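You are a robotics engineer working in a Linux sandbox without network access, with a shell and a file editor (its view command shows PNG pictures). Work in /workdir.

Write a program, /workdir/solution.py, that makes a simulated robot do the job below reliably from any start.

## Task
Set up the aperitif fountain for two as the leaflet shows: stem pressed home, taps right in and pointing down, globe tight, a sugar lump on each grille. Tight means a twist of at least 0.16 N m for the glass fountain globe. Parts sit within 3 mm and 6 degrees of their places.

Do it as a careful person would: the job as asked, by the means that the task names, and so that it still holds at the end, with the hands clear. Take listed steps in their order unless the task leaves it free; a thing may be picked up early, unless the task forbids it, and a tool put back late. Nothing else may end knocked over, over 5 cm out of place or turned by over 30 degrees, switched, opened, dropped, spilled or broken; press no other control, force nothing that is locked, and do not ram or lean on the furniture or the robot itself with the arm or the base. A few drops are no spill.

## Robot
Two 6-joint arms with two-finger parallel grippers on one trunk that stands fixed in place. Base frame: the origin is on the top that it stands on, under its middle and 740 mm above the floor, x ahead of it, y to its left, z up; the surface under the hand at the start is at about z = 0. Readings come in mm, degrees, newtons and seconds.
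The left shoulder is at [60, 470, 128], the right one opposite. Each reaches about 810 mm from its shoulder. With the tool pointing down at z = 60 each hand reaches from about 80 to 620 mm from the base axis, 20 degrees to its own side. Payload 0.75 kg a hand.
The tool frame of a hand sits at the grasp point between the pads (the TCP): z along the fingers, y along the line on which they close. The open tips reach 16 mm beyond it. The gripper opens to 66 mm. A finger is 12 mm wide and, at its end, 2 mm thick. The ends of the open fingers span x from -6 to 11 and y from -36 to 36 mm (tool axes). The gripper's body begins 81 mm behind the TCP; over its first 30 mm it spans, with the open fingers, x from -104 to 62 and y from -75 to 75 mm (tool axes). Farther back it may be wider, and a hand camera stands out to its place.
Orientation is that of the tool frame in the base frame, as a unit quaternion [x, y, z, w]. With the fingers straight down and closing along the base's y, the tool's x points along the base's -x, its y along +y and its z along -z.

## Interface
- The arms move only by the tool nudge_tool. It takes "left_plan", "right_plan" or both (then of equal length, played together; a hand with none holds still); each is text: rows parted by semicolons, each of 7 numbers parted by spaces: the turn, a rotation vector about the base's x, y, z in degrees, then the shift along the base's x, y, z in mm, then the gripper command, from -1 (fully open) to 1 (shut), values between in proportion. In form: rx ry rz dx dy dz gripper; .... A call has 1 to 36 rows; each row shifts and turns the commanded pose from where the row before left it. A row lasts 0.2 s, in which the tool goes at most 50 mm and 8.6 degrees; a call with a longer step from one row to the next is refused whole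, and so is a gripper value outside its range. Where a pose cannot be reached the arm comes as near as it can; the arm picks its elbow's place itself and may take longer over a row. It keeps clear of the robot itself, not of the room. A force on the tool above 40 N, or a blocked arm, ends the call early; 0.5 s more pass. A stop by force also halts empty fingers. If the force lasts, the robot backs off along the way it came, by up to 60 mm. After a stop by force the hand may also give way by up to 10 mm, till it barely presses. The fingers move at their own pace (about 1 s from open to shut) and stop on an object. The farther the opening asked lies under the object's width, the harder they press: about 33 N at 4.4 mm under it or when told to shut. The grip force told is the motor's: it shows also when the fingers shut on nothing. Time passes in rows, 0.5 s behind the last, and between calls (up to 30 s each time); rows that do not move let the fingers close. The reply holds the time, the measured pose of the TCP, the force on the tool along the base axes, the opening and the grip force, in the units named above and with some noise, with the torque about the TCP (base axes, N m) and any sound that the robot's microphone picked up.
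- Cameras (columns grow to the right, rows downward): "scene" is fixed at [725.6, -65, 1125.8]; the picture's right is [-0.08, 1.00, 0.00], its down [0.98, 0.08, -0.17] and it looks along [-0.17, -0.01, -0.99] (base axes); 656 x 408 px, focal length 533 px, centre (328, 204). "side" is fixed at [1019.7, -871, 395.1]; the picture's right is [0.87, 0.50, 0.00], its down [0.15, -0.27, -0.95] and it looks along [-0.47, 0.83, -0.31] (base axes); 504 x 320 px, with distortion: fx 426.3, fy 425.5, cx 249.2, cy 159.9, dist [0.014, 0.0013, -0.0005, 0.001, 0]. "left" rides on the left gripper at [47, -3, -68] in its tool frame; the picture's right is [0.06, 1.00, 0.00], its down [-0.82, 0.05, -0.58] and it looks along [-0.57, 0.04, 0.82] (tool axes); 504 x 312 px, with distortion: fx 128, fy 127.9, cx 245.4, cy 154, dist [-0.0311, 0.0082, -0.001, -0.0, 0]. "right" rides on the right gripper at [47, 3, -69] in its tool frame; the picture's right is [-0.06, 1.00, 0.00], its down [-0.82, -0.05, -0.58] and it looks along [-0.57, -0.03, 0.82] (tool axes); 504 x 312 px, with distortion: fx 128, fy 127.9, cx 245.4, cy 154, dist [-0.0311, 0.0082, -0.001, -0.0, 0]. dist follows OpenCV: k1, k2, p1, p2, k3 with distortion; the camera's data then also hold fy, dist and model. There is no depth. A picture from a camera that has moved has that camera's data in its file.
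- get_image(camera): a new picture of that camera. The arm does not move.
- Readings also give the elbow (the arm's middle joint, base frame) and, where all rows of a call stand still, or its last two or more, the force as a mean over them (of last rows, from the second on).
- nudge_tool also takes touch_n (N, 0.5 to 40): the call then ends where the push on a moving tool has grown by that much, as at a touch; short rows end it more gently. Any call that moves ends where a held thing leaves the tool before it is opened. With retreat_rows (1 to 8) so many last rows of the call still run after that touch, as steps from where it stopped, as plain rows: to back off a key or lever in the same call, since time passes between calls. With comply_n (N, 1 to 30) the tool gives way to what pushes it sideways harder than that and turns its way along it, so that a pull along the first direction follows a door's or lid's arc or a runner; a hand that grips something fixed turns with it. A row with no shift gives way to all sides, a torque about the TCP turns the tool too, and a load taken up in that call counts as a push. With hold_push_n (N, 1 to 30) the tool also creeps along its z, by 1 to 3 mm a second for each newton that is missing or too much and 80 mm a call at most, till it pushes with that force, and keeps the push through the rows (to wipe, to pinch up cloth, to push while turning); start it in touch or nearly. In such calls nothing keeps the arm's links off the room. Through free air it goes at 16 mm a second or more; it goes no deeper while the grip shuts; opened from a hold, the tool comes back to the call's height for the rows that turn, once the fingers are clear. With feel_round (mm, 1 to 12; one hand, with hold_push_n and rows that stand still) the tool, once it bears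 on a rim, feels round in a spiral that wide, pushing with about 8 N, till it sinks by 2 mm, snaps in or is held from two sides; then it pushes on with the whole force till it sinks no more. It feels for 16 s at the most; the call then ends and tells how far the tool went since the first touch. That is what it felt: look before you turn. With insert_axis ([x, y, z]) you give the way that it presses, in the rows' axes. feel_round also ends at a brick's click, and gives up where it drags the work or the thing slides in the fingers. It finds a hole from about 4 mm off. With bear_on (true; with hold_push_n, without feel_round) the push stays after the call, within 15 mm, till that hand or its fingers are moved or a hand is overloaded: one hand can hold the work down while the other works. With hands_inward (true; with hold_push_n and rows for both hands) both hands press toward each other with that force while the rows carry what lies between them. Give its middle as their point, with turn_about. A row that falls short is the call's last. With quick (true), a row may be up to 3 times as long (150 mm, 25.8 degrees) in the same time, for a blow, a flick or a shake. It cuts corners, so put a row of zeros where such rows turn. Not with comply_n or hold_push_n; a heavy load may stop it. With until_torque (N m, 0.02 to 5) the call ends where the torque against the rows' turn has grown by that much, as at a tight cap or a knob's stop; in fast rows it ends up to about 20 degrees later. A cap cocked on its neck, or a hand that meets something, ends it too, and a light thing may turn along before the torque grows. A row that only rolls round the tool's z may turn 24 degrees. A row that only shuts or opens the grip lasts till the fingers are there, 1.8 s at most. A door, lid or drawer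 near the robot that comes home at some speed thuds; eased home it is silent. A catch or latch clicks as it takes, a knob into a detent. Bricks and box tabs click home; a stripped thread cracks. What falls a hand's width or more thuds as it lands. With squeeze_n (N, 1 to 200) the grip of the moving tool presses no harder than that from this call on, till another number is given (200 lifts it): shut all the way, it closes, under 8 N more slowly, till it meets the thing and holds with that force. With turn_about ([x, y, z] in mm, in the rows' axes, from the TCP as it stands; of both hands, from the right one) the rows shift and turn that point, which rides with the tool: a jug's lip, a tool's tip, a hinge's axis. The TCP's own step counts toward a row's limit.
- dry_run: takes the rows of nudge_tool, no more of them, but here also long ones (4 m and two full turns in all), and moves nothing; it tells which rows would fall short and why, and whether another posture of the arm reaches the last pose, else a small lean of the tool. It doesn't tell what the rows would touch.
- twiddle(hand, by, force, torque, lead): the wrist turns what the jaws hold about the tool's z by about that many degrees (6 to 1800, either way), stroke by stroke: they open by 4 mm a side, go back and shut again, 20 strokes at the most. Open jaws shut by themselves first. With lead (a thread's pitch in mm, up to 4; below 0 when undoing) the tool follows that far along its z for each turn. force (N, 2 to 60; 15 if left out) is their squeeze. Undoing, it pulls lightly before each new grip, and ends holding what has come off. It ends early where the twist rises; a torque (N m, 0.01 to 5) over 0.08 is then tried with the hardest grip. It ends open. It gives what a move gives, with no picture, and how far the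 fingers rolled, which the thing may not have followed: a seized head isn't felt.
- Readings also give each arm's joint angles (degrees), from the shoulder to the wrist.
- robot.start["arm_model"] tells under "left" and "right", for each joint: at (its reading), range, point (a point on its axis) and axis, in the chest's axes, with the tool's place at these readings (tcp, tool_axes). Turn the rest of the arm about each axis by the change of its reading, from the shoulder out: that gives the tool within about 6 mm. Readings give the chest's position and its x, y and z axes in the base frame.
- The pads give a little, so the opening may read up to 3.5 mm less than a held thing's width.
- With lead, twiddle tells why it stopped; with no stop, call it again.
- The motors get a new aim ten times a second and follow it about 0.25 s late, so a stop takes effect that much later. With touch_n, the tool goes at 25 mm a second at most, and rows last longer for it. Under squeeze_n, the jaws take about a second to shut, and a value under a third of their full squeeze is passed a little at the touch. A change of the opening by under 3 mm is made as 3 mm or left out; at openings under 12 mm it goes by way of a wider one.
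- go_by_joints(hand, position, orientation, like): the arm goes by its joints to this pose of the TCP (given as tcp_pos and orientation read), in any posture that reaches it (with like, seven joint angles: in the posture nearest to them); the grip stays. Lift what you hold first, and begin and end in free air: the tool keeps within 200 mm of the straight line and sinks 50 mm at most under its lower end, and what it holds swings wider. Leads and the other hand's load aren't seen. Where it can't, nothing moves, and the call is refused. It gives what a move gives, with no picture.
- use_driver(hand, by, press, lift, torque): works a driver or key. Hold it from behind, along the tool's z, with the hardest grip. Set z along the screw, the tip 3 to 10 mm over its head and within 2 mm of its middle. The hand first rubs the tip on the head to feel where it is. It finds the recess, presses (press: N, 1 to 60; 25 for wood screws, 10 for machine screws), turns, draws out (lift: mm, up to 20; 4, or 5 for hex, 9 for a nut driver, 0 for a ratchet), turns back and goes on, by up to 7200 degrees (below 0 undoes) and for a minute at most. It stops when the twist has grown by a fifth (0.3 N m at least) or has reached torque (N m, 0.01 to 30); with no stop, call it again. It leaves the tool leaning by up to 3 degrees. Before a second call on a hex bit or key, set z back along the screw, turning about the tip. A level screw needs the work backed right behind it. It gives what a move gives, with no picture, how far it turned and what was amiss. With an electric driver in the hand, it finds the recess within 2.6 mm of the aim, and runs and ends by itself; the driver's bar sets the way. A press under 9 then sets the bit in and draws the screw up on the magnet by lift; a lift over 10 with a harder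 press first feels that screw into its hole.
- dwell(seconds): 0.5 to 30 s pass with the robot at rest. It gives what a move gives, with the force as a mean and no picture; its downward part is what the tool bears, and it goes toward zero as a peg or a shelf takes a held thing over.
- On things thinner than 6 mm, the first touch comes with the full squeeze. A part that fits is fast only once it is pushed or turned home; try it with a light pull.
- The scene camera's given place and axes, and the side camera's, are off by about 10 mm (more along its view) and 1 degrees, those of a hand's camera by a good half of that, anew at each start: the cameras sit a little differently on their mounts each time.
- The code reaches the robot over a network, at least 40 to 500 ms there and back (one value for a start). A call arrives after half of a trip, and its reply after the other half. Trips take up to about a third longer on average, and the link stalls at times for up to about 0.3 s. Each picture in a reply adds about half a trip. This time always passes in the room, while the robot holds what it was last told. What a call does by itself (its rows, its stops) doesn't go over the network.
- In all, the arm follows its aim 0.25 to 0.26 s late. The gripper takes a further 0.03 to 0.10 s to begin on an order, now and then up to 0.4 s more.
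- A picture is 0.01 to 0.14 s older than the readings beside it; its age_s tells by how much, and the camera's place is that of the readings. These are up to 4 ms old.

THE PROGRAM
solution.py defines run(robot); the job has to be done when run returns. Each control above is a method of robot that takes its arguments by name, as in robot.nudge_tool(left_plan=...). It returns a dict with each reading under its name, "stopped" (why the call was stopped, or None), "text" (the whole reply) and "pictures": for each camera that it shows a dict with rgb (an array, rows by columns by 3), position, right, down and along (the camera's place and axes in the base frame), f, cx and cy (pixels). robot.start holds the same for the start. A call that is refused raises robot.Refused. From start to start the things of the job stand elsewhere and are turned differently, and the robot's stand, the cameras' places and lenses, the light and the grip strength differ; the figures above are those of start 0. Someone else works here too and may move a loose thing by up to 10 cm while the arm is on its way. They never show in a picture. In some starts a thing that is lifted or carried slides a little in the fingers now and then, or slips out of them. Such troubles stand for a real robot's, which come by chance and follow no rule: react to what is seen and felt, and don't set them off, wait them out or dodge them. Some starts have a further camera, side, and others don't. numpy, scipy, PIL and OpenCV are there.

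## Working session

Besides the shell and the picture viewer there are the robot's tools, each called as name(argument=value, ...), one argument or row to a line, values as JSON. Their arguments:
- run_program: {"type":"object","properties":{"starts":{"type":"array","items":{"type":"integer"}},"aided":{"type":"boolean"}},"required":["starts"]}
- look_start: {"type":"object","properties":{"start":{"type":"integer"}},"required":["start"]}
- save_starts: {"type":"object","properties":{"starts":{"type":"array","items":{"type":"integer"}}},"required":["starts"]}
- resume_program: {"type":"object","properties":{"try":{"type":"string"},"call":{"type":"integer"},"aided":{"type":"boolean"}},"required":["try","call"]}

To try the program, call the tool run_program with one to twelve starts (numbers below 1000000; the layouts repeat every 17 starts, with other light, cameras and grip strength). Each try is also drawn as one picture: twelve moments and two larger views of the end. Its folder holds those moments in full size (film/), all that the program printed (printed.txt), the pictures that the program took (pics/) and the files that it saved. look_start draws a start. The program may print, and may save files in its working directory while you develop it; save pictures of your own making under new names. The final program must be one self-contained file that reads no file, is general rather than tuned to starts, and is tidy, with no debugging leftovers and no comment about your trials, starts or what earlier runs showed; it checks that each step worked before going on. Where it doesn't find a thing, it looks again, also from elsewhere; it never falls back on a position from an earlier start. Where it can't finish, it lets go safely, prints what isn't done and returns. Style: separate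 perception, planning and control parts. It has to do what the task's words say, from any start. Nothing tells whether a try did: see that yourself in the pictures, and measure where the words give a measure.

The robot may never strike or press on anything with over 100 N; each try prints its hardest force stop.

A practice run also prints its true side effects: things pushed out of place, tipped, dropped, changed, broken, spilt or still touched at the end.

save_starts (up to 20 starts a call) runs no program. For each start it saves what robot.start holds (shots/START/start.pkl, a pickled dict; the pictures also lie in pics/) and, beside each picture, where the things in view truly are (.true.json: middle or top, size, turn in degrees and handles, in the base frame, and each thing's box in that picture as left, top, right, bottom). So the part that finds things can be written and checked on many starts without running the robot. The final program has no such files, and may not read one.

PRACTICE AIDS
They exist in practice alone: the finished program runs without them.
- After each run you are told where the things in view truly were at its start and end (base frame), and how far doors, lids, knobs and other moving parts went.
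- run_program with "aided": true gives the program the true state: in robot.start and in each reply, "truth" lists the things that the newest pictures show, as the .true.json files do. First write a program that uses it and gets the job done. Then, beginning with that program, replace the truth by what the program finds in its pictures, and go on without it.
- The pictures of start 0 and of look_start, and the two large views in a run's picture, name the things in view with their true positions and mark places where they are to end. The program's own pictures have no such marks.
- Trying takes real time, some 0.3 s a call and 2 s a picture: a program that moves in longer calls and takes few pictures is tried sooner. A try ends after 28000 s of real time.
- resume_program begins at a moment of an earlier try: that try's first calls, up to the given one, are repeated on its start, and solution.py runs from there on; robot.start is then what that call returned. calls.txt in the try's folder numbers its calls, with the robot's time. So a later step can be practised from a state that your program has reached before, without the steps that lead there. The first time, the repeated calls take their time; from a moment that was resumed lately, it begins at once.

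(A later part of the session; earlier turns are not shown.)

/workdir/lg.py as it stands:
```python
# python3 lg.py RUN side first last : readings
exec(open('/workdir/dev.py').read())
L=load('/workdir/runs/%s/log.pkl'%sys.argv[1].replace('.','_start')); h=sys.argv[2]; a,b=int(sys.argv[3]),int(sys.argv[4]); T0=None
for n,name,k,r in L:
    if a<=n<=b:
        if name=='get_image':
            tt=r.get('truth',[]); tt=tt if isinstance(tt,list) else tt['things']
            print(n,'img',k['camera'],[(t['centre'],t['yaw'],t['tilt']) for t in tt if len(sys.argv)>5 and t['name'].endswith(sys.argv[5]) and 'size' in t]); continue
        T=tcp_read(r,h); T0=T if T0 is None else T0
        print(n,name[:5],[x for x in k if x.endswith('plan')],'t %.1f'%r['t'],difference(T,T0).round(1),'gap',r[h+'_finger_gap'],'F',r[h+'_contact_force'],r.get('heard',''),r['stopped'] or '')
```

```bash
cd /workdir; grep -v "^survey" runs/030_start1/trace.txt | head -62 | cut -c1-260; python3 lg.py 030.1 right 12 34 plinth | cut -c1-170
```

```text
  look 6 left board:0.48 board:0.62 plinth:0.50 (2.2s)
  look 7 right board:0.67 board:0.48 plinth:0.60 (1.3s)
== checkpoint 7 next
    slow plan_plinth 7s
drag right 0.12 [-20.  20. -45.]
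    travel 8 r q [ 37.  39.  61.  17.  71. -71.] miss [ 0.7  0.2 -0.   0.1 -0.2 -0.1]
  look 9 right board:0.68 plinth:0.70 stem:0.27 (1.4s)
    glide 10 r miss [-2.  -0.4 -1.8 -0.   0.3  0.5] push 0.00 F [-2.  -1.1  0.1] T [0.01 0.03 0.03] gap 48.90 sur [ 0.14  0.51 -0.06  0.04 -0.23  0.05]
  look 11 right board:0.62 plinth:0.68 stem:0.30 tap:0.66 (1.1s)
    settle 13 r 0.5 [-0.5  0.3 -0.6  0.3 -0.2 -0. ]
    glide 14 r miss [ 1.3 -0.1 -0.9  0.  -0.1 -0.2] push 0.00 F [3.9 0.8 5. ] T [-0.18  0.19  0.09] gap 49.20 sur [ 0.17  0.4  -0.02  0.13 -0.08  0.05]
    settle 15 r 0.9 [-0.7 -0.4 -0.1 -0.   0.4  0. ]
    jaws 16 (0, 200) gap 33.90 grip 26.20
    glide 17 r miss [ 2.  -3.6 -0.3 -0.2 -1.2  2. ] push 2.16 F [10.7  2.  -0.2] T [-0.14  0.38  0.82] gap 36.00 sur [ 0.41 -0.95 -0.05  0.32  0.15  2.54]
  look 18 right board:0.62 plinth:0.43 stem:0.32 tap:0.37 (1.4s)
    glide 19 r miss [ 2.2 -3.9  0.1 -0.3 -0.8  1.3] push 3.19 F [11.4  2.7  0.3] T [-0.05  0.52  0.63] gap 38.40 sur [ 0.46 -1.    0.18  0.38 -0.14  1.8 ]
  look 20 right board:0.67 plinth:0.38 stem:0.31 tap:0.32 (1.5s)
    glide 21 r miss [ 3.6 -4.2  0.2 -0.3 -0.6  0.3] push 4.10 F [11.8  1.2 -0.5] T [-0.14  0.29  0.37] gap 39.90 sur [ 0.54 -1.07  0.23  0.31  0.01  0.82]
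  look 22 right board:0.66 plinth:0.33 tap:0.32 (1.1s)
  # 23 ['stopped in row 11 (right hand): the held thing left the tool; the commanded pose is now the measured one']
!!!! Trouble: what the right hand held slipped out of it.
== checkpoint 23 recover
    travel 27 r q [  0. -20. 100.  -0.  91.   0.] miss 
  look 28 scene board:0.69 board:0.71 plinth:0.35 stem:0.27 globe:0.58 tap:0.60 tap:0.53 glass:0.51 glass:0.41 (1.8s)
  look 29 scene board:0.69 board:0.72 plinth:0.35 stem:0.27 globe:0.59 tap:0.63 tap:0.54 glass:0.46 glass:0.38 (1.4s)
== checkpoint 29 next
    slow plan_plinth 6s
drag right 0.12 [-20.  20. -30.]
    travel 30 r q [ 39.  32.  75.  17.  62. -64.] miss [ 0.8 -0.  -0.7 -0.1 -0.1  0.1]
  look 31 right board:0.66 plinth:0.71 stem:0.33 (1.3s)
    glide 32 r miss [-0.6 -0.3 -0.9  0.1  0.1 -0. ] push 0.00 F [3.  1.5 0.3] T [-0.14  0.07  0.07] gap 48.90 sur [ 0.22  0.48  0.02  0.01  0.04 -0.05]
  look 33 right board:0.59 plinth:0.69 stem:0.34 (1.4s)
    settle 33 r 1.0 [-0.6 -0.4 -1.2  0.3  0.1  0. ]
    glide 34 r miss [ 1.1 -1.   0.6  0.1 -0.2 -0.1] push 0.00 F [-0.7 -1.5  0.9] T [-0.05  0.09  0.03] gap 48.90 sur [ 0.31  0.59 -0.36 -0.15  0.01  0.25]
    settle 35 r 1.4 [ 0.1 -1.1 -0.9  0.1 -0.1 -0.3]
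    jaws 36 (0, 200) gap 33.90 grip 25.60
    glide 37 r miss [ 4.2 -4.4  0.5 -0.5 -0.7  1.6] push 3.34 F [12.4 -0.6 -1.3] T [-0.01  0.45  0.67] gap 35.70 sur [ 0.76 -1.25  0.7   0.41 -0.57  1.98]
  look 38 right board:0.61 plinth:0.42 stem:0.37 (1.6s)
    glide 39 r miss [ 2.  -2.7  0.  -0.4 -0.4  1.5] push 4.65 F [10.  -1.  -1.6] T [0.03 0.35 0.61] gap 37.50 sur [ 0.56 -1.22  0.64 -0.1  -0.55  2.04]
  look 40 right board:0.61 plinth:0.41 stem:0.29 tap:0.31 (1.3s)
    glide 41 r miss [ 3.5 -3.7 -0.  -0.4 -0.3  0.9] push 4.20 F [ 7.9 -1.  -0.2] T [0.09 0.58 0.65] gap 39.30 sur [ 0.78 -1.23  0.51 -0.14 -0.44  1.71]
  look 42 right board:0.65 plinth:0.32 tap:0.30 (1.9s)
    glide 43 r miss [-5.1  3.5  0.8  0.3  0.4  1.1] push 9.82 F [ 0.8 -8.9 -0.5] T [0.05 0.42 0.4 ] gap 38.10 sur [-0.15  0.34 -0.48 -1.09 -0.32  1.4 ]
  look 44 right board:0.69 plinth:0.39 tap:0.34 (1.4s)
    glide 45 r miss [-2.5  2.6 -0.  -0.  -0.1  0.9] push 5.91 F [-11.7  -4.2   0.2] T [0.3  0.37 0.33] gap 37.80 sur [-0.12  1.14 -0.34 -0.32  0.04  0.89]
  look 46 right board:0.72 plinth:0.41 tap:0.29 (1.1s)
    glide 47 r miss [-0.9  2.8  0.2  0.1 -0.1  1. ] push 5.31 F [-9.4 -2.7 -1. ] T [ 0.16 -0.07  0.15] gap 34.20 sur [ 0.06  1.06 -0.17 -0.58  0.22  1.3 ]
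  look 48 right board:0.73 plinth:0.44 (1.0s)
  # 49 ['stopped in row 5 (right hand): the held thing left the tool; the commanded pose is now the measured one']
!!!! Trouble: what the right hand held slipped out of it.
== checkpoint 49 recover
  # 50 ['stopped in row 1 (right hand): the held thing left the tool; the commanded pose is now the measured one']
!!!! Trouble: what the left hand held slipped out of it.
== checkpoint 50 recover
    travel 54 r q [ -0. -20. 100.   0.  90.  -0.] miss 
  look 55 scene board:0.68 board:0.72 plinth:0.67 stem:0.21 globe:0.59 tap:0.64 tap:0.53 glass:0.43 glass:0.40 (1.4s)
== checkpoint 55 next
    slow plan_plinth 5s
== checkpoint 55 next
    travel 57 l q [28. 28. 65. 13. 93. 57.] miss 
  look 58 left board:0.59 plinth:0.39 grille:0.48 tap:0.20 (1.1s)
    travel 59 l q [ 67.  47.  54. -43. 107.  91.] miss 
12 nudge ['right_plan'] t 48.0 [ 0.  0.  0.  0.  0. -0.] gap 48.9 F [0.6, 1.2, 0.8]  
13 nudge ['right_plan'] t 49.7 [-2.4 -0.4 -4.1  0.   0.5  0.4] gap 48.9 F [-0.1, 0.7, -0.4]  
14 nudge ['right_plan'] t 51.8 [ -2.6   5.1 -21.3  -0.2   0.6   0.3] gap 49.2 F [3.9, 0.8, 5.0]  
15 nudge ['right_plan'] t 53.5 [ -4.6   4.9 -20.6  -0.3   1.    0.5] gap 48.9 F [-1.8, -1.5, -1.5]  
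16 nudge ['right_plan'] t 54.6 [ -4.2   5.2 -20.7  -0.3   0.8   0.6] gap 33.9 F [-2.1, -1.3, 0.3]  
17 nudge ['right_plan'] t 57.5 [ -7.3   7.8 -19.8   0.3  -0.4  -9.7] gap 36.0 F [10.7, 2.0, -0.2]  
18 img right [([468.0, -81.0, 19.0], -165.0, 0)]
19 nudge ['right_plan'] t 61.4 [-10.2  10.9 -18.6   0.7  -1.3 -20.7] gap 38.4 F [11.4, 2.7, 0.3]  
20 img right [([465.0, -81.0, 19.0], -168.0, 0)]
21 nudge ['right_plan'] t 65.1 [-11.2  14.1 -17.3   1.3  -1.9 -32.8] gap 39.9 F [11.8, 1.2, -0.5]  
22 img right [([463.0, -82.0, 19.0], -170.0, 0)]
23 nudge ['right_plan'] t 69.4 [-22.2  32.   -8.4   3.2  -1.6 -44.4] gap 0.0 F [1.4, 1.1, 0.3]  stopped in row 11 (right hand): the held thing left the tool; the commande
24 nudge ['left_plan'] t 70.5 [-21.9  31.7  -8.5   3.2  -1.8 -44.3] gap 0.0 F [0.6, 1.1, 0.1]  
25 nudge ['right_plan'] t 71.6 [-22.5  31.6  -8.2   3.2  -1.6 -44.3] gap 0.0 F [-0.5, -0.1, -1.7]  
26 nudge ['right_plan'] t 76.8 [-126.  -388.3  240.2   -6.1    6.9 -102.8] gap 0.0 F [2.4, 0.6, 1.8]  
27 go_by [] t 77.7 [-129.8 -391.2  228.1   -7.6    8.2 -102.8] gap 0.0 F [2.0, 0.2, 2.3]  
28 img scene [([447.0, -86.0, 19.0], -170.0, 0)]
29 img scene [([447.0, -86.0, 19.0], -170.0, 0)]
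30 nudge ['right_plan'] t 91.7 [-25.3 -12.8  15.8   0.    0.1  -7.2] gap 48.9 F [-0.1, -0.5, -0.3]  
31 img right [([447.0, -86.0, 19.0], -170.0, 0)]
32 nudge ['right_plan'] t 94.3 [-26.7  -6.5  -4.1   0.5   0.7  -6.8] gap 48.9 F [3.0, 1.5, 0.3]  
33 img right [([447.0, -86.0, 19.0], -170.0, 0)]
34 nudge ['right_plan'] t 97.3 [-26.2  -0.8 -19.1   0.4   0.3  -7. ] gap 48.9 F [-0.7, -1.5, 0.9]  
```

```bash
cd /workdir; ls; wc -l src/*.py
```

```text
__pycache__
a1.py
a2.py
ba.py
build.sh
crop.py
d1.py
d2.py
d3.py
dev.py
e1.py
exp
f1.py
f2.py
f3.py
fit1.py
fit2.py
fit3.py
fit4.py
fit5.py
fit6.py
fit_finger.py
g1.py
g2.py
g3.py
g4.py
g5.py
g6.py
g7.py
g8.py
gb.py
gb2.py
gb3.py
h1.py
h2.py
h3.py
k1.py
k2.py
lg.py
ov.py
parts_dev.py
pics
pr.py
pr2.py
pr3.py
pr4.py
pr5.py
pr6.py
rect.py
rl.py
rp.py
rq.py
rq2.py
rq3.py
runs
shapes_dev.py
shots
solution.py
src
src_ctx10
src_ctx4
src_ctx6
src_ctx7
src_ctx9
st.py
start0
sub.py
t1.py
t10.py
t11.py
t12.py
t2.py
t3.py
t4.py
t5.py
t6.py
t7.py
t8.py
t9.py
tools_show.py
tr.sh
v
zz.py
   132 src/01_geometry.py
    69 src/02_arm.py
   161 src/03_shape.py
   108 src/04_parts.py
   173 src/04_parts2.py
   260 src/05_picture.py
   219 src/06_belief.py
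    99 src/07_search.py
    42 src/07_search2.py
   182 src/08_room.py
   126 src/09_space.py
   229 src/10_grasp.py
   216 src/11_hand.py
   587 src/12_job.py
   129 src/kin0.py
  2732 total
```

```bash
cd /workdir; cat src/12_job.py
```

```text
class Scout:
    """Brings the cameras to where they show what has to be known."""

    PARTS = (GRILLE, GRILLE, STEM, GLOBE, TAP, TAP, GLASS, GLASS, LUMP, LUMP, KEY, KEY)     # the plainest first
    GUESSED = [3, 3, 4, 8, 8, 8]

    def __init__(self, robot):
        self.robot = robot
        self.room = Room(robot.start)
        self.hands = {}
        self.hands.update((side, Hand(robot, self.room, side, self.hands)) for side in SIDES)
        self.plinth, self.parts, self.seats = None, [], []

    def photograph(self, camera):
        return Picture(camera, self.robot.get_image(camera=camera)["pictures"][camera])

    def look(self, camera, bodies=None):
        picture = self.photograph(camera)
        self.room.see(picture, bodies)
        return picture

    def park(self, *sides):
        for hand in (self.hands[side] for side in sides):
            if np.abs(hand.linkage.joints - Hand.PARKED).max() > 10:
                hand.travel(Hand.PARKED + hand.linkage.offsets)

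    def view(self, side, point, reach, earlier=(), **options):
        """Brings a hand's camera to see a point; gives its line of sight."""
        posture, line = plan_view(self.room, side, point, reach, earlier, **options)
        if posture is None:
            raise Trouble(f"the {side} camera finds no place to look from")
        self.hands[side].travel(posture)
        return line

    def outlooks(self):
        """Pictures of the whole table: from the fixed camera, then from above one area after the other."""
        self.park(*SIDES)
        yield self.look("scene")
        for x, y in itertools.product((560, 370), (330, -330, 110, -110)):
            side = SIDES[int(y < 0)]
            self.park(OTHER[side])
            self.view(side, np.array([x, y, 0.0]), 230)
            yield self.look(side)

    def loose(self, kind=None):
        """The parts that are not in a seat."""
        seated = [seat.part for seat in self.seats]
        return [part for part in self.parts if part not in seated and kind in (None, part.kind)]

    def survey(self):
        """Moves the arms out of the view, and finds all that lies on the table."""
        room = self.room
        for hand in self.hands.values():
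            hand.command_directly(Hand.PARKED)
        for side in SIDES:
            if not any(room.calibrate_mount(self.photograph(side)) for _ in range(3)):
                raise Trouble(f"the {side} camera does not show its fingers")
        picture = self.photograph("scene")
        finder = Finder(room, picture)
        room.front = finder.table_front()
        for kind, pose in finder.flat_things(BOARDS, 2):
            room.add(kind, pose, ROUGHLY_FLAT)
        self.plinth = room.add(PLINTH, np.eye(4), ROUGHLY_FLAT)
        self.find_plinth(itertools.chain([picture], self.outlooks()))
        for side in SIDES:
            self.look(side)
        finder = Finder(room, picture)
        leaflet = finder.leaflet()
        if leaflet is not None:
            room.add(LEAFLET, leaflet, np.zeros(6))
        room.clutter = finder.clutter()
        self.parts = [room.add(kind, np.eye(4), np.zeros(6)) for kind in self.PARTS]
        self.guess_parts(picture)

    def find_plinth(self, pictures):
        """Finds the plinth in one of some pictures: anywhere while it is bare, else near where it was."""
        plinth, former, laden = self.plinth, self.plinth.pose(), any(seat.part for seat in self.seats)
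        for picture in pictures:
            plinth.known = False
            finder = Finder(self.room, picture)
            for pose in [finder.moved(plinth)] if laden else [pose for _, pose in finder.flat_things([PLINTH], 1)]:
                plinth.reset(None, pose, [6, 6, *ROUGHLY_FLAT[2:]] if laden else ROUGHLY_FLAT)
                plinth.known = True
                self.room.see(picture)
                if picture.matches[plinth] > 0.45 and picture.inside(picture.project(apply(plinth.pose(), plinth.shape.hull))).mean() > 0.8:
                    return
                plinth.reset(None, former, ROUGHLY_FLAT)
            plinth.known = laden
        raise Trouble("the plinth is nowhere to be seen")

    def guess_parts(self, picture, first=None, shunned=()):
        """Assigns the parts that have not been seen from close by to what a picture shows."""
        unsure = sorted((part for part in self.loose() if not part.inspected), key=lambda part: part is not first)
        for part in unsure:
            part.known = False
        finder = Finder(self.room, picture)
        for part in unsure:
            pose = finder.part(part.kind, shunned if part is first else ())
            if pose is not None:
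                self.room.lay(part, pose, self.GUESSED)

    def fit(self, part, views, tumbled=False):
        """Fits a part that lies about where it is believed to be; tells whether it is there."""
        part.known = False
        views = [(picture, [b for b in blockers if b[0] is not part.shape]) for picture, blockers in views]
        pose, match, _ = fit_lying(part.kind, self.room.under(part.middle()), views, 12, tumbled)
        part.known, part.inspected = True, match > part.kind.least_match and tinge(part.kind, pose, views) > 0.4
        if part.inspected:
            self.room.lay(part, pose, [1.5] * 3 + [3] * 3)
            self.room.see(views[-1][0], [part])
        return part.inspected

    def inspect(self, part):
        """Looks at a part from close by and from two sides; gives the pictures."""
        room, side, size = self.room, SIDES[int(part.middle()[1] < 0)], part.shape.radius
        landmark, lines, taken = room.landmark(part.middle()), [Z] * part.shape.glassy, []
        self.park(OTHER[side])
        part.known = False
        room.suspect.append((Balls(room.under(part.middle())[None], np.array([min(2 * size, 110)])), np.eye(4)))
        for _ in range(2):
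            lines.append(self.view(side, part.middle(), 80 + 1.1 * size, lines, but=part))
            picture = self.look(side)
            taken.append((picture, inverse(landmark.pose()) @ picture.pose, room.blockers(side)))
        for picture, pose, _ in taken:
            picture.pose = landmark.pose() @ pose
        views = [(picture, blockers) for picture, _, blockers in taken]
        if self.fit(part, views, tumbled=True):
            for other in self.loose():
                if other.known and not other.inspected and norm(other.middle() - part.middle()) < 40 + size + other.shape.radius:
                    self.fit(other, views)
                    other.inspected = False
        return taken[0][0]

    def locate(self, part):
        """Makes sure of where a loose part is, and seeks it all over the table if it is not where it was."""
        outlooks, shunned = self.outlooks(), []
        for _ in range(16):
            if part.known:
                close_up, spot = self.inspect(part), part.middle()
                if part.inspected:
                    return self.room.suspect.clear()
                shunned.append(spot)
                part.known = False
                pose = Finder(self.room, close_up).part(part.kind, shunned[:-1], spot) if len(shunned) % 2 else None
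            else:
                picture = next(outlooks, None)
                if picture is None:
                    break
                if picture.camera == "scene":
                    self.guess_parts(picture, part, shunned)
                pose = None if part.known else Finder(self.room, picture).part(part.kind, shunned)
            if pose is not None:
                self.room.lay(part, pose, self.GUESSED)
        raise Trouble(f"a {part.kind.name} is nowhere to be seen")


class Worker(Scout):
    """Takes, carries and fits single things."""

    PECKS = [np.zeros(3), np.zeros(3), *circle(1.2, 5)[[0, 2, 4, 1, 3]], *circle(2.4, 8)[[0, 3, 6, 1, 4, 7, 2, 5]]]

    def grasp(self, part, transfer):
        """Shuts a hand on a part."""
        hand = self.hands[transfer.side]

        def behind(back):
            return part.pose() @ transfer.alike @ transfer.grip @ shift(-back * Z)

        def make_sure():
            part.loosen([0.7] * 3 + [0.5] * 3, shift(part.middle()))
            self.look(hand.side)
            return part.seen()

        self.park(OTHER[hand.side])
        hand.opening = opening_for(transfer.width)
        hand.travel(behind(BACK_OFF))
        if not make_sure():
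            raise Trouble(f"the {part.kind.name} is not where it was")
        hand.glide(behind(18))
        if make_sure():
            hand.settle(behind(18), 1.3, transfer.middle, np.diag([1, 1, 0.3]) @ inverse(behind(0))[:3, :3])
            hand.glide(behind(0), 6)
            if hand.settle(behind(0), 1.5, transfer.middle, tries=3) < 3.5:
                hand.set_jaws(0, FITS[part.kind].squeeze)
                if abs(hand.tool.gap + 1 - transfer.width) < 3.5:
                    return hand
        hand.set_jaws(opening_for(transfer.width))
        hand.back_off()
        raise Trouble(f"the fingers did not get hold of the {part.kind.name} as planned")

    def take(self, part, transfer):
        """Shuts a hand on a part, which the pads line up and which then goes with them."""
        hand = self.grasp(part, transfer)
        pinch, planned = hand.tool.pose() @ shift(transfer.middle), transfer.grip @ shift(transfer.middle)
        pose = slid(pinch @ inverse(planned), part.pose() @ transfer.alike, pinch)
        part.reset(hand.tool, pose, [1, 0.4, 1, 1.5, 2.5, 1.5], pinch)
        hand.pinch, hand.match = transfer.middle, 0.0
        return hand

    def lift(self, part, transfer):
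        hand = self.take(part, transfer)
        hand.weight = FITS[part.kind].weight
        hand.glide(shift(transfer.lift) @ hand.tool.pose(), 14, free=False)
        self.check_hold(hand, part)
        return hand

    def check_hold(self, hand, part, across=False):
        """Sees how a part lies in the fingers, where it may have slid; gives the pictures.

        How far it is from the hand's own camera is best told by the other hand's, which looks across.
        """
        if hand.tool.gap < 3:
            raise Trouble(f"the {part.kind.name} slipped out of the fingers")
        pinch = hand.tool.pose() @ shift(hand.pinch)
        part.loosen([1, 0.1, 1, 0.5, 2, 0.5], pinch)
        pictures = [self.look(hand.side)]
        if across:
            line = part.middle() - place(pictures[0].pose)
            part.loosen([0, 0, 50 / part.shape.radius, 0, 0, 0], frame(place(pinch), line, pinch[:3, 1]))
            pictures.append(self.look(OTHER[hand.side]))
        if not all(picture.shows(part) for picture in pictures) or pictures[0].matches[part] < hand.match - 0.12:
            self.refit_held(hand, part, pictures)
        hand.match = pictures[0].matches[part] if pictures[0].shows(part) else hand.match
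        return pictures

    def refit_held(self, hand, part, pictures):
        """Seeks a part all over the pads, and takes the new fit if it is clearly the better one."""
        pinch = hand.tool.pose() @ shift(hand.pinch)
        for picture in pictures:
            picture.pose = self.room.cameras[picture.camera].pose()
        views = [(picture, self.room.blockers(picture.camera, part)) for picture in pictures]
        pose, match, merit = fit_held(part, pinch, views)
        if match > part.kind.least_match and merit > polish(part.kind, part.pose(), views, STILL)[2] + 0.06:
            part.reset(hand.tool, slid(part.pose(), pose, pinch), [1.5, 0.5, 1.5, 1.5, 3, 1.5], pinch)
            for picture in pictures:
                self.room.see(picture, [part])

    def let_go(self, hand, part, host):
        hand.weight = 0
        hand.relax()
        part.reset(host, part.pose(), [1] * 3 + [2] * 3, shift(part.middle()))
        hand.set_jaws(opening_for(hand.tool.gap + 1, False))
        hand.back_off()

    def put_down(self, hand, part, goal=None):
        """Lays a held part down: in a pose, or else on any free spot."""
        if goal is None:
            goal, alike = plan_laying_down(self.room, hand.side, part)
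            if goal is None:
                raise Trouble(f"there is no room for the {part.kind.name}")
            part.reset(hand.tool, part.pose() @ alike, [1] * 6, shift(part.middle()))
        hand.travel(shift(25 * Z) @ goal @ inverse(part.local), 30)
        self.check_hold(hand, part)
        hand.glide(shift(7 * Z) @ goal @ inverse(part.local), 6)
        hand.press(shift(-6 * Z) @ goal @ inverse(part.local), Z, hand.pinch, 1.5)
        self.let_go(hand, part, self.room.landmark(part.middle()))
        part.inspected = False

    def line_up(self, hand, part, seat, height, aside=0, tolerance=0.7):
        fit = FITS[part.kind]
        weights = (np.eye(3) - 0.75 * np.outer(fit.way, fit.way)) @ inverse(seat.pose())[:3, :3]
        hand.settle(seat.holding(part, height, aside), tolerance, apply(part.local, fit.tip), weights, 5)

    def watch(self, hand, part, seat, lines):
        """Brings the other hand's camera to see the mouth of a seat across some earlier lines of sight."""
        fit = FITS[part.kind]
        mouth = apply(seat.pose(), fit.tip + fit.way * (fit.depth + 8))
        own = mouth - place(self.room.cameras[hand.side].pose())
        lines.append(self.view(OTHER[hand.side], mouth, 115, [seat.way(), (lines or [own])[-1]], keep_off=22, but=part))

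    def measure(self, hand, part, seat, lines):
        """Sees a held part and the plinth with both hands' cameras, if need be from elsewhere."""
        for left in (2, 1, 0):
            pictures = self.check_hold(hand, part, across=True)
            missing = [body for body in (part, self.plinth) if not any(picture.shows(body) for picture in pictures)]
            if not missing:
                return
            if not left:
                raise Trouble(f"the {missing[0].kind.name} is not where it should be")
            self.watch(hand, part, seat, lines)

    def insert(self, hand, part, seat):
        """Tries places round the likeliest one till a part goes into its seat; tells whether it snapped in."""
        fit, lines = FITS[part.kind], []
        hand.travel(seat.holding(part, fit.depth + HOVER), 30)
        self.check_hold(hand, part)
        hand.glide(seat.holding(part, fit.depth + 11))
        for count, peck in enumerate(apply(frame(np.zeros(3), fit.way, Y), self.PECKS)):
            if count % 4 == 0:
                self.watch(hand, part, seat, lines)
            if count == 0:
                self.measure(hand, part, seat, lines)
                self.line_up(hand, part, seat, fit.depth + 5, tolerance=1.2)
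            self.measure(hand, part, seat, lines)
            self.line_up(hand, part, seat, fit.depth + 3, peck)
            hand.press(seat.holding(part, fit.inside - 1.5, peck), seat.way(), apply(part.local, fit.tip), fit.probe, lead=2)
            if seat.height(part) < fit.inside:
                snapped = self.press_home(hand, part, seat)
                if snapped or seat.height(part) < fit.thread + 4:
                    return snapped
            hand.relax()
            hand.glide(seat.holding(part, fit.depth + 7), 4)
            self.jolted(seat)
        raise Trouble(f"the {part.kind.name} does not go in")

    def jolted(self, seat):
        """Allows for what a touch may have done to the plinth and to a tap in its socket."""
        self.plinth.loosen([0.5, 0.5, 0, 0, 0, 0.3])
        if seat.host.kind is TAP:
            seat.host.loosen([0.3] * 3 + [0.7] * 3, seat.host.pose())

    def press_home(self, hand, part, seat):
        """Pushes a part to the end of its seat; tells whether it snapped in."""
        fit = FITS[part.kind]
        hand.press(seat.holding(part, -5, seat.aside(part)), seat.way(), apply(part.local, fit.tip), fit.force, lead=3)
        self.jolted(seat)
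        return bool(hand.heard)

    def drag(self, transfer):
        """Slides the plinth over the table by its socket, in which it may turn a little."""
        hand, plinth, force = self.take(self.plinth, transfer), self.plinth, 7
        hand.push_point = hand.pinch
        for _ in range(12):
            before, rest = plinth.pose(), difference(transfer.goal, plinth.pose()) * [1, 1, 0, 0, 0, 1]
            size = max(norm(rest[:2]), 2 * abs(rest[5]))
            if size < 7:
                break
            step = rest * min(1, 25 / size)
            hand.push = force * rest[:3] / size
            hand.glide(nudged(before, step) @ inverse(plinth.local), 8, free=False)
            plinth.loosen([1, 1, 1, 1, 1, 3], plinth.pose() @ shift(32 * Z))
            self.look(hand.side)
            force += 3 * (distance(plinth.pose(), before)[0] < 0.6 * norm(step[:2]))
        hand.relax()
        hand.set_jaws(opening_for(transfer.width))
        plinth.reset(None, frame(place(plinth.pose()) * [1, 1, 0], Z, plinth.pose()[:3, 0]), [4, 4, 0.3, 0.1, 0.1, 4])
        self.look(hand.side)
        hand.back_off()
        self.look(hand.side)

    def stroke(self, hand, seat, start, sweep, limits=None):
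        """Turns a hand clockwise about a seat, till the twist passes the limit of a piece of the way.

        Gives the twists that were read, and the postures that lead back.
        """
        axis = seat.pose()
        arc = hand.postures(turn_about(place(axis), axis[:3, 2], -np.arange(0, sweep + 1, 3.0)) @ start)
        twists = []
        for first in range(1, len(arc) - 2, 3):
            hand.follow(arc[first:first + 3], 18, free=False)
            twists.append(hand.reply[hand.side + "_ft_torque"][2])
            if limits is not None and len(twists) > 1 and np.all(twists[-2:] > limits[len(twists) - 2:len(twists)]):
                break
        hand.relax()
        return np.array(twists), arc[3 * len(twists)::-1]

    def screw(self, globe, seat):
        """Turns the globe down its stud, stroke by stroke, till it resists with more than the twist asked for."""
        poses, _, _, costs = grips(GLOBE)
        at = seat.pose() @ shift(3 * Z)
        plans = {side: plan_stroke(Space(self.room, side, [globe], alone=True), at, poses, costs) for side in SIDES}
        side = max(SIDES, key=lambda side: plans[side][1])
        hand, (grip, sweep) = self.hands[side], plans[side]
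        if sweep < 27:
            raise Trouble("no hand can turn the globe")
        self.park(OTHER[side])
        hand.opening = Tool.OPEN
        hand.travel(at @ grip @ shift(-BACK_OFF * Z))
        self.view(OTHER[side], apply(at, 10 * Z), 170, [Z], keep_off=70, but=globe)
        free, turned, tight = [], 0, False
        while not tight and turned < 2200:
            self.plinth.loosen([1, 1, 0, 0, 0, 1])
            globe.loosen([0.2, 0.2, 1, 0.2, 0.2, 0])
            for camera in SIDES:
                self.look(camera)
            start = seat.pose() @ shift(Z * seat.height(globe)) @ grip
            hand.glide(start, 25)
            hand.settle(start, 1.5)
            if free:
                hand.set_jaws(0, 13 + max(0, turned - 1250) / 40)
            limits = np.quantile(free, 0.3, 0) + TIGHT if free else None
            twists, way_back = self.stroke(hand, seat, start, sweep, limits)
            hand.set_jaws(Tool.OPEN)
            hand.follow(way_back, 30)
            turned += 9 * len(twists) * bool(free)
            tight = bool(free) and np.all(twists[-2:] > limits[len(twists) - 2:len(twists)]) and seat.height(globe) < 2
            if len(twists) == sweep // 9:
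                free.append(twists)
        hand.back_off()
        if not tight:
            raise Trouble("the globe does not get tight")


class Job(Worker):
    """Does the steps of the leaflet in their order, checks each, and mends what goes wrong."""

    MOST_TROUBLES, MOST_MENDINGS, MOST_DRAGS = 16, 4, 4

    def __init__(self, robot):
        super().__init__(robot)
        self.plinth_placed = self.reviewed = False
        self.drags = 0

    def prepare(self):
        self.survey()
        for kind, host, places in STEPS:
            self.seats += [Seat(kind, body, local, FITS[kind].thread) for body in self.room.of_kind(host) for local in places]

    def place_plinth(self):
        self.drags += 1
        transfer = plan_plinth(self.room, self.plinth) if self.drags <= self.MOST_DRAGS else None
        if transfer:
            self.drag(transfer)
        self.plinth_placed = not transfer

    def choose(self, seats):
        """The part that is to go next toward one of the open seats of a step, that seat, and the transfer."""
        parts = self.loose(seats[0].kind)
        for part in parts:
            if not part.inspected:
                self.locate(part)
        return plan_pairing(self.room, parts, seats)

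    def fill(self, part, seat, transfer):
        """Takes a part to a seat, or lays it down where that is easier next time."""
        part.inspected = False
        if not transfer.side:
            raise Trouble(f"no hand can take the {part.kind.name} to its place")
        if transfer.detour:
            return self.put_down(self.lift(part, transfer), part, transfer.goal)
        hand = self.lift(part, transfer)
        seat.part = None
        cost, _, alike = plan_leaving(self.room, hand.side, part, seat.pose()[None], approach(seat))
        if cost > transfer.cost + 5:
            return self.put_down(hand, part)
        sweep = 0
        if part.kind is GLOBE:
            grip, sweep = plan_stroke(Space(self.room, hand.side, alone=True), seat.pose(), inverse(part.local)[None], np.zeros(1))
            alike = inverse(grip @ part.local) if sweep else alike
        part.reset(hand.tool, part.pose() @ alike, [1, 0.4, 1, 1, 2, 1], hand.tool.pose() @ shift(hand.pinch))
        snapped = self.insert(hand, part, seat)
        if sweep > 8:
            hand.push = -2 * Z
            self.stroke(hand, seat, hand.tool.pose(), min(sweep, 45))
        self.leave(hand, part, seat, snapped)

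    def leave(self, hand, part, seat, snapped=False):
        """Lets go of a part in its seat, and checks how it sits."""
        seat.part, part.inspected = part, True
        self.let_go(hand, part, seat.host)
        self.confirm(seat, snapped)

    def confirm(self, seat, snapped=False):
        """Checks from several sides how a part sits; the seat is done if it sits as it should."""
        part, fit, lines = seat.part, FITS[seat.kind], []
        lengthwise, tilt, spin = (0.3, 0.3, 0.3) if snapped else (2.5 if fit.force > 5 or fit.thread else 0.4, 1, 2.5)
        sigma = np.where([*fit.way, *fit.way], [lengthwise] * 3 + [spin] * 3, [fit.play] * 3 + [tilt] * 3)
        part.reset(seat.host, seat.pose() @ shift(fit.way * seat.unscrewed), sigma, seat.pose())
        sightings, seat.done = 0, False
        for count, side in enumerate(SIDES * 2):
            if count > 1:
                lines.append(self.view(side, part.middle(), 100 + part.shape.radius, [Z, *lines], keep_off=22, but=part))
            sightings += self.look(side).shows(part)
            if sightings > 1 and seat.holds(part):
                break
        if not sightings:
            seat.part, part.known, part.inspected = None, False, False
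        seat.done = bool(sightings) and seat.holds(part) and not seat.unscrewed

    def review(self):
        """Looks over the fountain from both sides, and checks again each part that does not show in its place."""
        seats, pictures, lines = [seat for seat in self.seats if seat.done], [], [Z]
        for seat in seats:
            seat.part.loosen([1.2, 0, 0, 0, 0, 0] if seat.kind is TAP else np.array([1, 1, 0.3, 1, 1, 2]) * FITS[seat.kind].play, seat.pose())
        for side in SIDES:
            self.park(OTHER[side])
            lines.append(self.view(side, apply(self.plinth.pose(), 130 * Z), 170, lines, keep_off=30))
            pictures.append(self.look(side))
        for seat in reversed(seats):
            if not (any(picture.shows(seat.part) for picture in pictures) and seat.holds(seat.part)):
                if not any(other.part and other.rests_on(seat) for other in self.seats):
                    self.confirm(seat)
        self.reviewed = True

    def mend(self, seat):
        """Goes on with a part that is in its seat but not home."""
        part, fit = seat.part, FITS[seat.kind]
        if seat.unscrewed and seat.holds(part):
            self.screw(part, seat)
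            seat.unscrewed, seat.done = 0, True
            return
        seat.mendings += 1
        if seat.mendings > self.MOST_MENDINGS:
            raise Trouble(f"the {part.kind.name} does not sit right")
        within = seat.height(part) < fit.inside and fit.force > 5 and norm(seat.aside(part)) < 3
        way = seat.way() * (3 if within else fit.depth + 9)
        transfer = plan_either(self.room, part, part.pose(), seat.pose()[None], way, way)
        if not transfer.side:
            raise Trouble(f"no hand can get at the {part.kind.name}")
        if not within:
            return self.fill(part, seat, transfer)
        hand = self.take(part, transfer)
        self.leave(hand, part, seat, self.press_home(hand, part, seat))

    def empty(self, hand):
        """Lays down what a hand holds, or notes where it may have fallen."""
        hand.relax()
        part = self.room.held_by(hand.side)
        if part and hand.tool.gap < 3:
            self.room.lay(part, shift(self.room.under(part.middle())) @ lying_poses(part.kind, 360)[0], self.GUESSED)
            hand.weight, self.reviewed = 0, False
        elif part is self.plinth:
            self.let_go(hand, part, None)
        elif part:
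            self.park(OTHER[hand.side])
            seat = min((seat for seat in self.seats if seat.kind is part.kind), key=lambda seat: norm(seat.offset(part)))
            if seat.height(part) < FITS[part.kind].inside and norm(seat.aside(part)) < 3:
                return self.leave(hand, part, seat)
            if norm(seat.offset(part)) < norm(approach(seat)):
                hand.glide(shift(approach(seat) - seat.way() * seat.height(part)) @ hand.tool.pose(), 6, free=False)
            self.put_down(hand, part)
        elif hand.opening == 0:
            hand.set_jaws(Tool.OPEN)
            hand.back_off()

    def recover(self):
        """Empties the hands, takes them out of the way, and sees whether the plinth is where it was."""
        for hand in self.hands.values():
            self.empty(hand)
        self.park(*SIDES)
        self.plinth.loosen([3, 3, 0, 0, 0, 1.5])
        if self.look("scene").matches[self.plinth] < 0.5:
            self.find_plinth(self.outlooks())

    def advance(self):
        """Does the next thing that is to be done; tells whether there was any."""
        undone = [seat for seat in self.seats if not seat.done]
        seats = [seat for seat in undone if seat.kind is undone[0].kind]
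        begun = [seat for seat in seats if seat.part]
        if not self.plinth_placed:
            self.place_plinth()
        elif not self.reviewed and not begun and all(seat.kind is GLOBE for seat in seats):
            self.review()
        elif seats:
            self.reviewed = self.reviewed and seats[0].kind is GLOBE and not begun
            self.mend(begun[0]) if begun else self.fill(*self.choose(seats))
        else:
            return False
        return True

    def withdraw(self):
        """Leaves with empty hands: what cannot be laid on a free spot is lowered where it is."""
        for hand in self.hands.values():
            with contextlib.suppress(Trouble):
                self.empty(hand)
            part = self.room.held_by(hand.side)
            with contextlib.suppress(Trouble):
                if part:
                    hand.press(shift(-Z * apply(part.pose(), part.shape.hull)[:, 2].min()) @ hand.tool.pose(), Z, hand.pinch, 1.5, lead=8)
                    self.let_go(hand, part, None)
        for side in SIDES:
            with contextlib.suppress(Trouble):
                self.park(side)

    def run(self):
        troubled = False
        for _ in range(self.MOST_TROUBLES):
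            try:
                if not self.seats:
                    self.prepare()
                elif troubled:
                    self.recover()
                while self.advance():
                    pass
                break
            except Trouble as trouble:
                print(f"Trouble: {trouble}.")
                troubled = True
        self.withdraw()
        undone = [seat.kind.name for seat in self.seats if not seat.done] if self.seats else ["everything"]
        print("Not done: " + ", ".join(undone) + "." if undone else "The fountain is set up.")


def run(robot):
    Job(robot).run()
```

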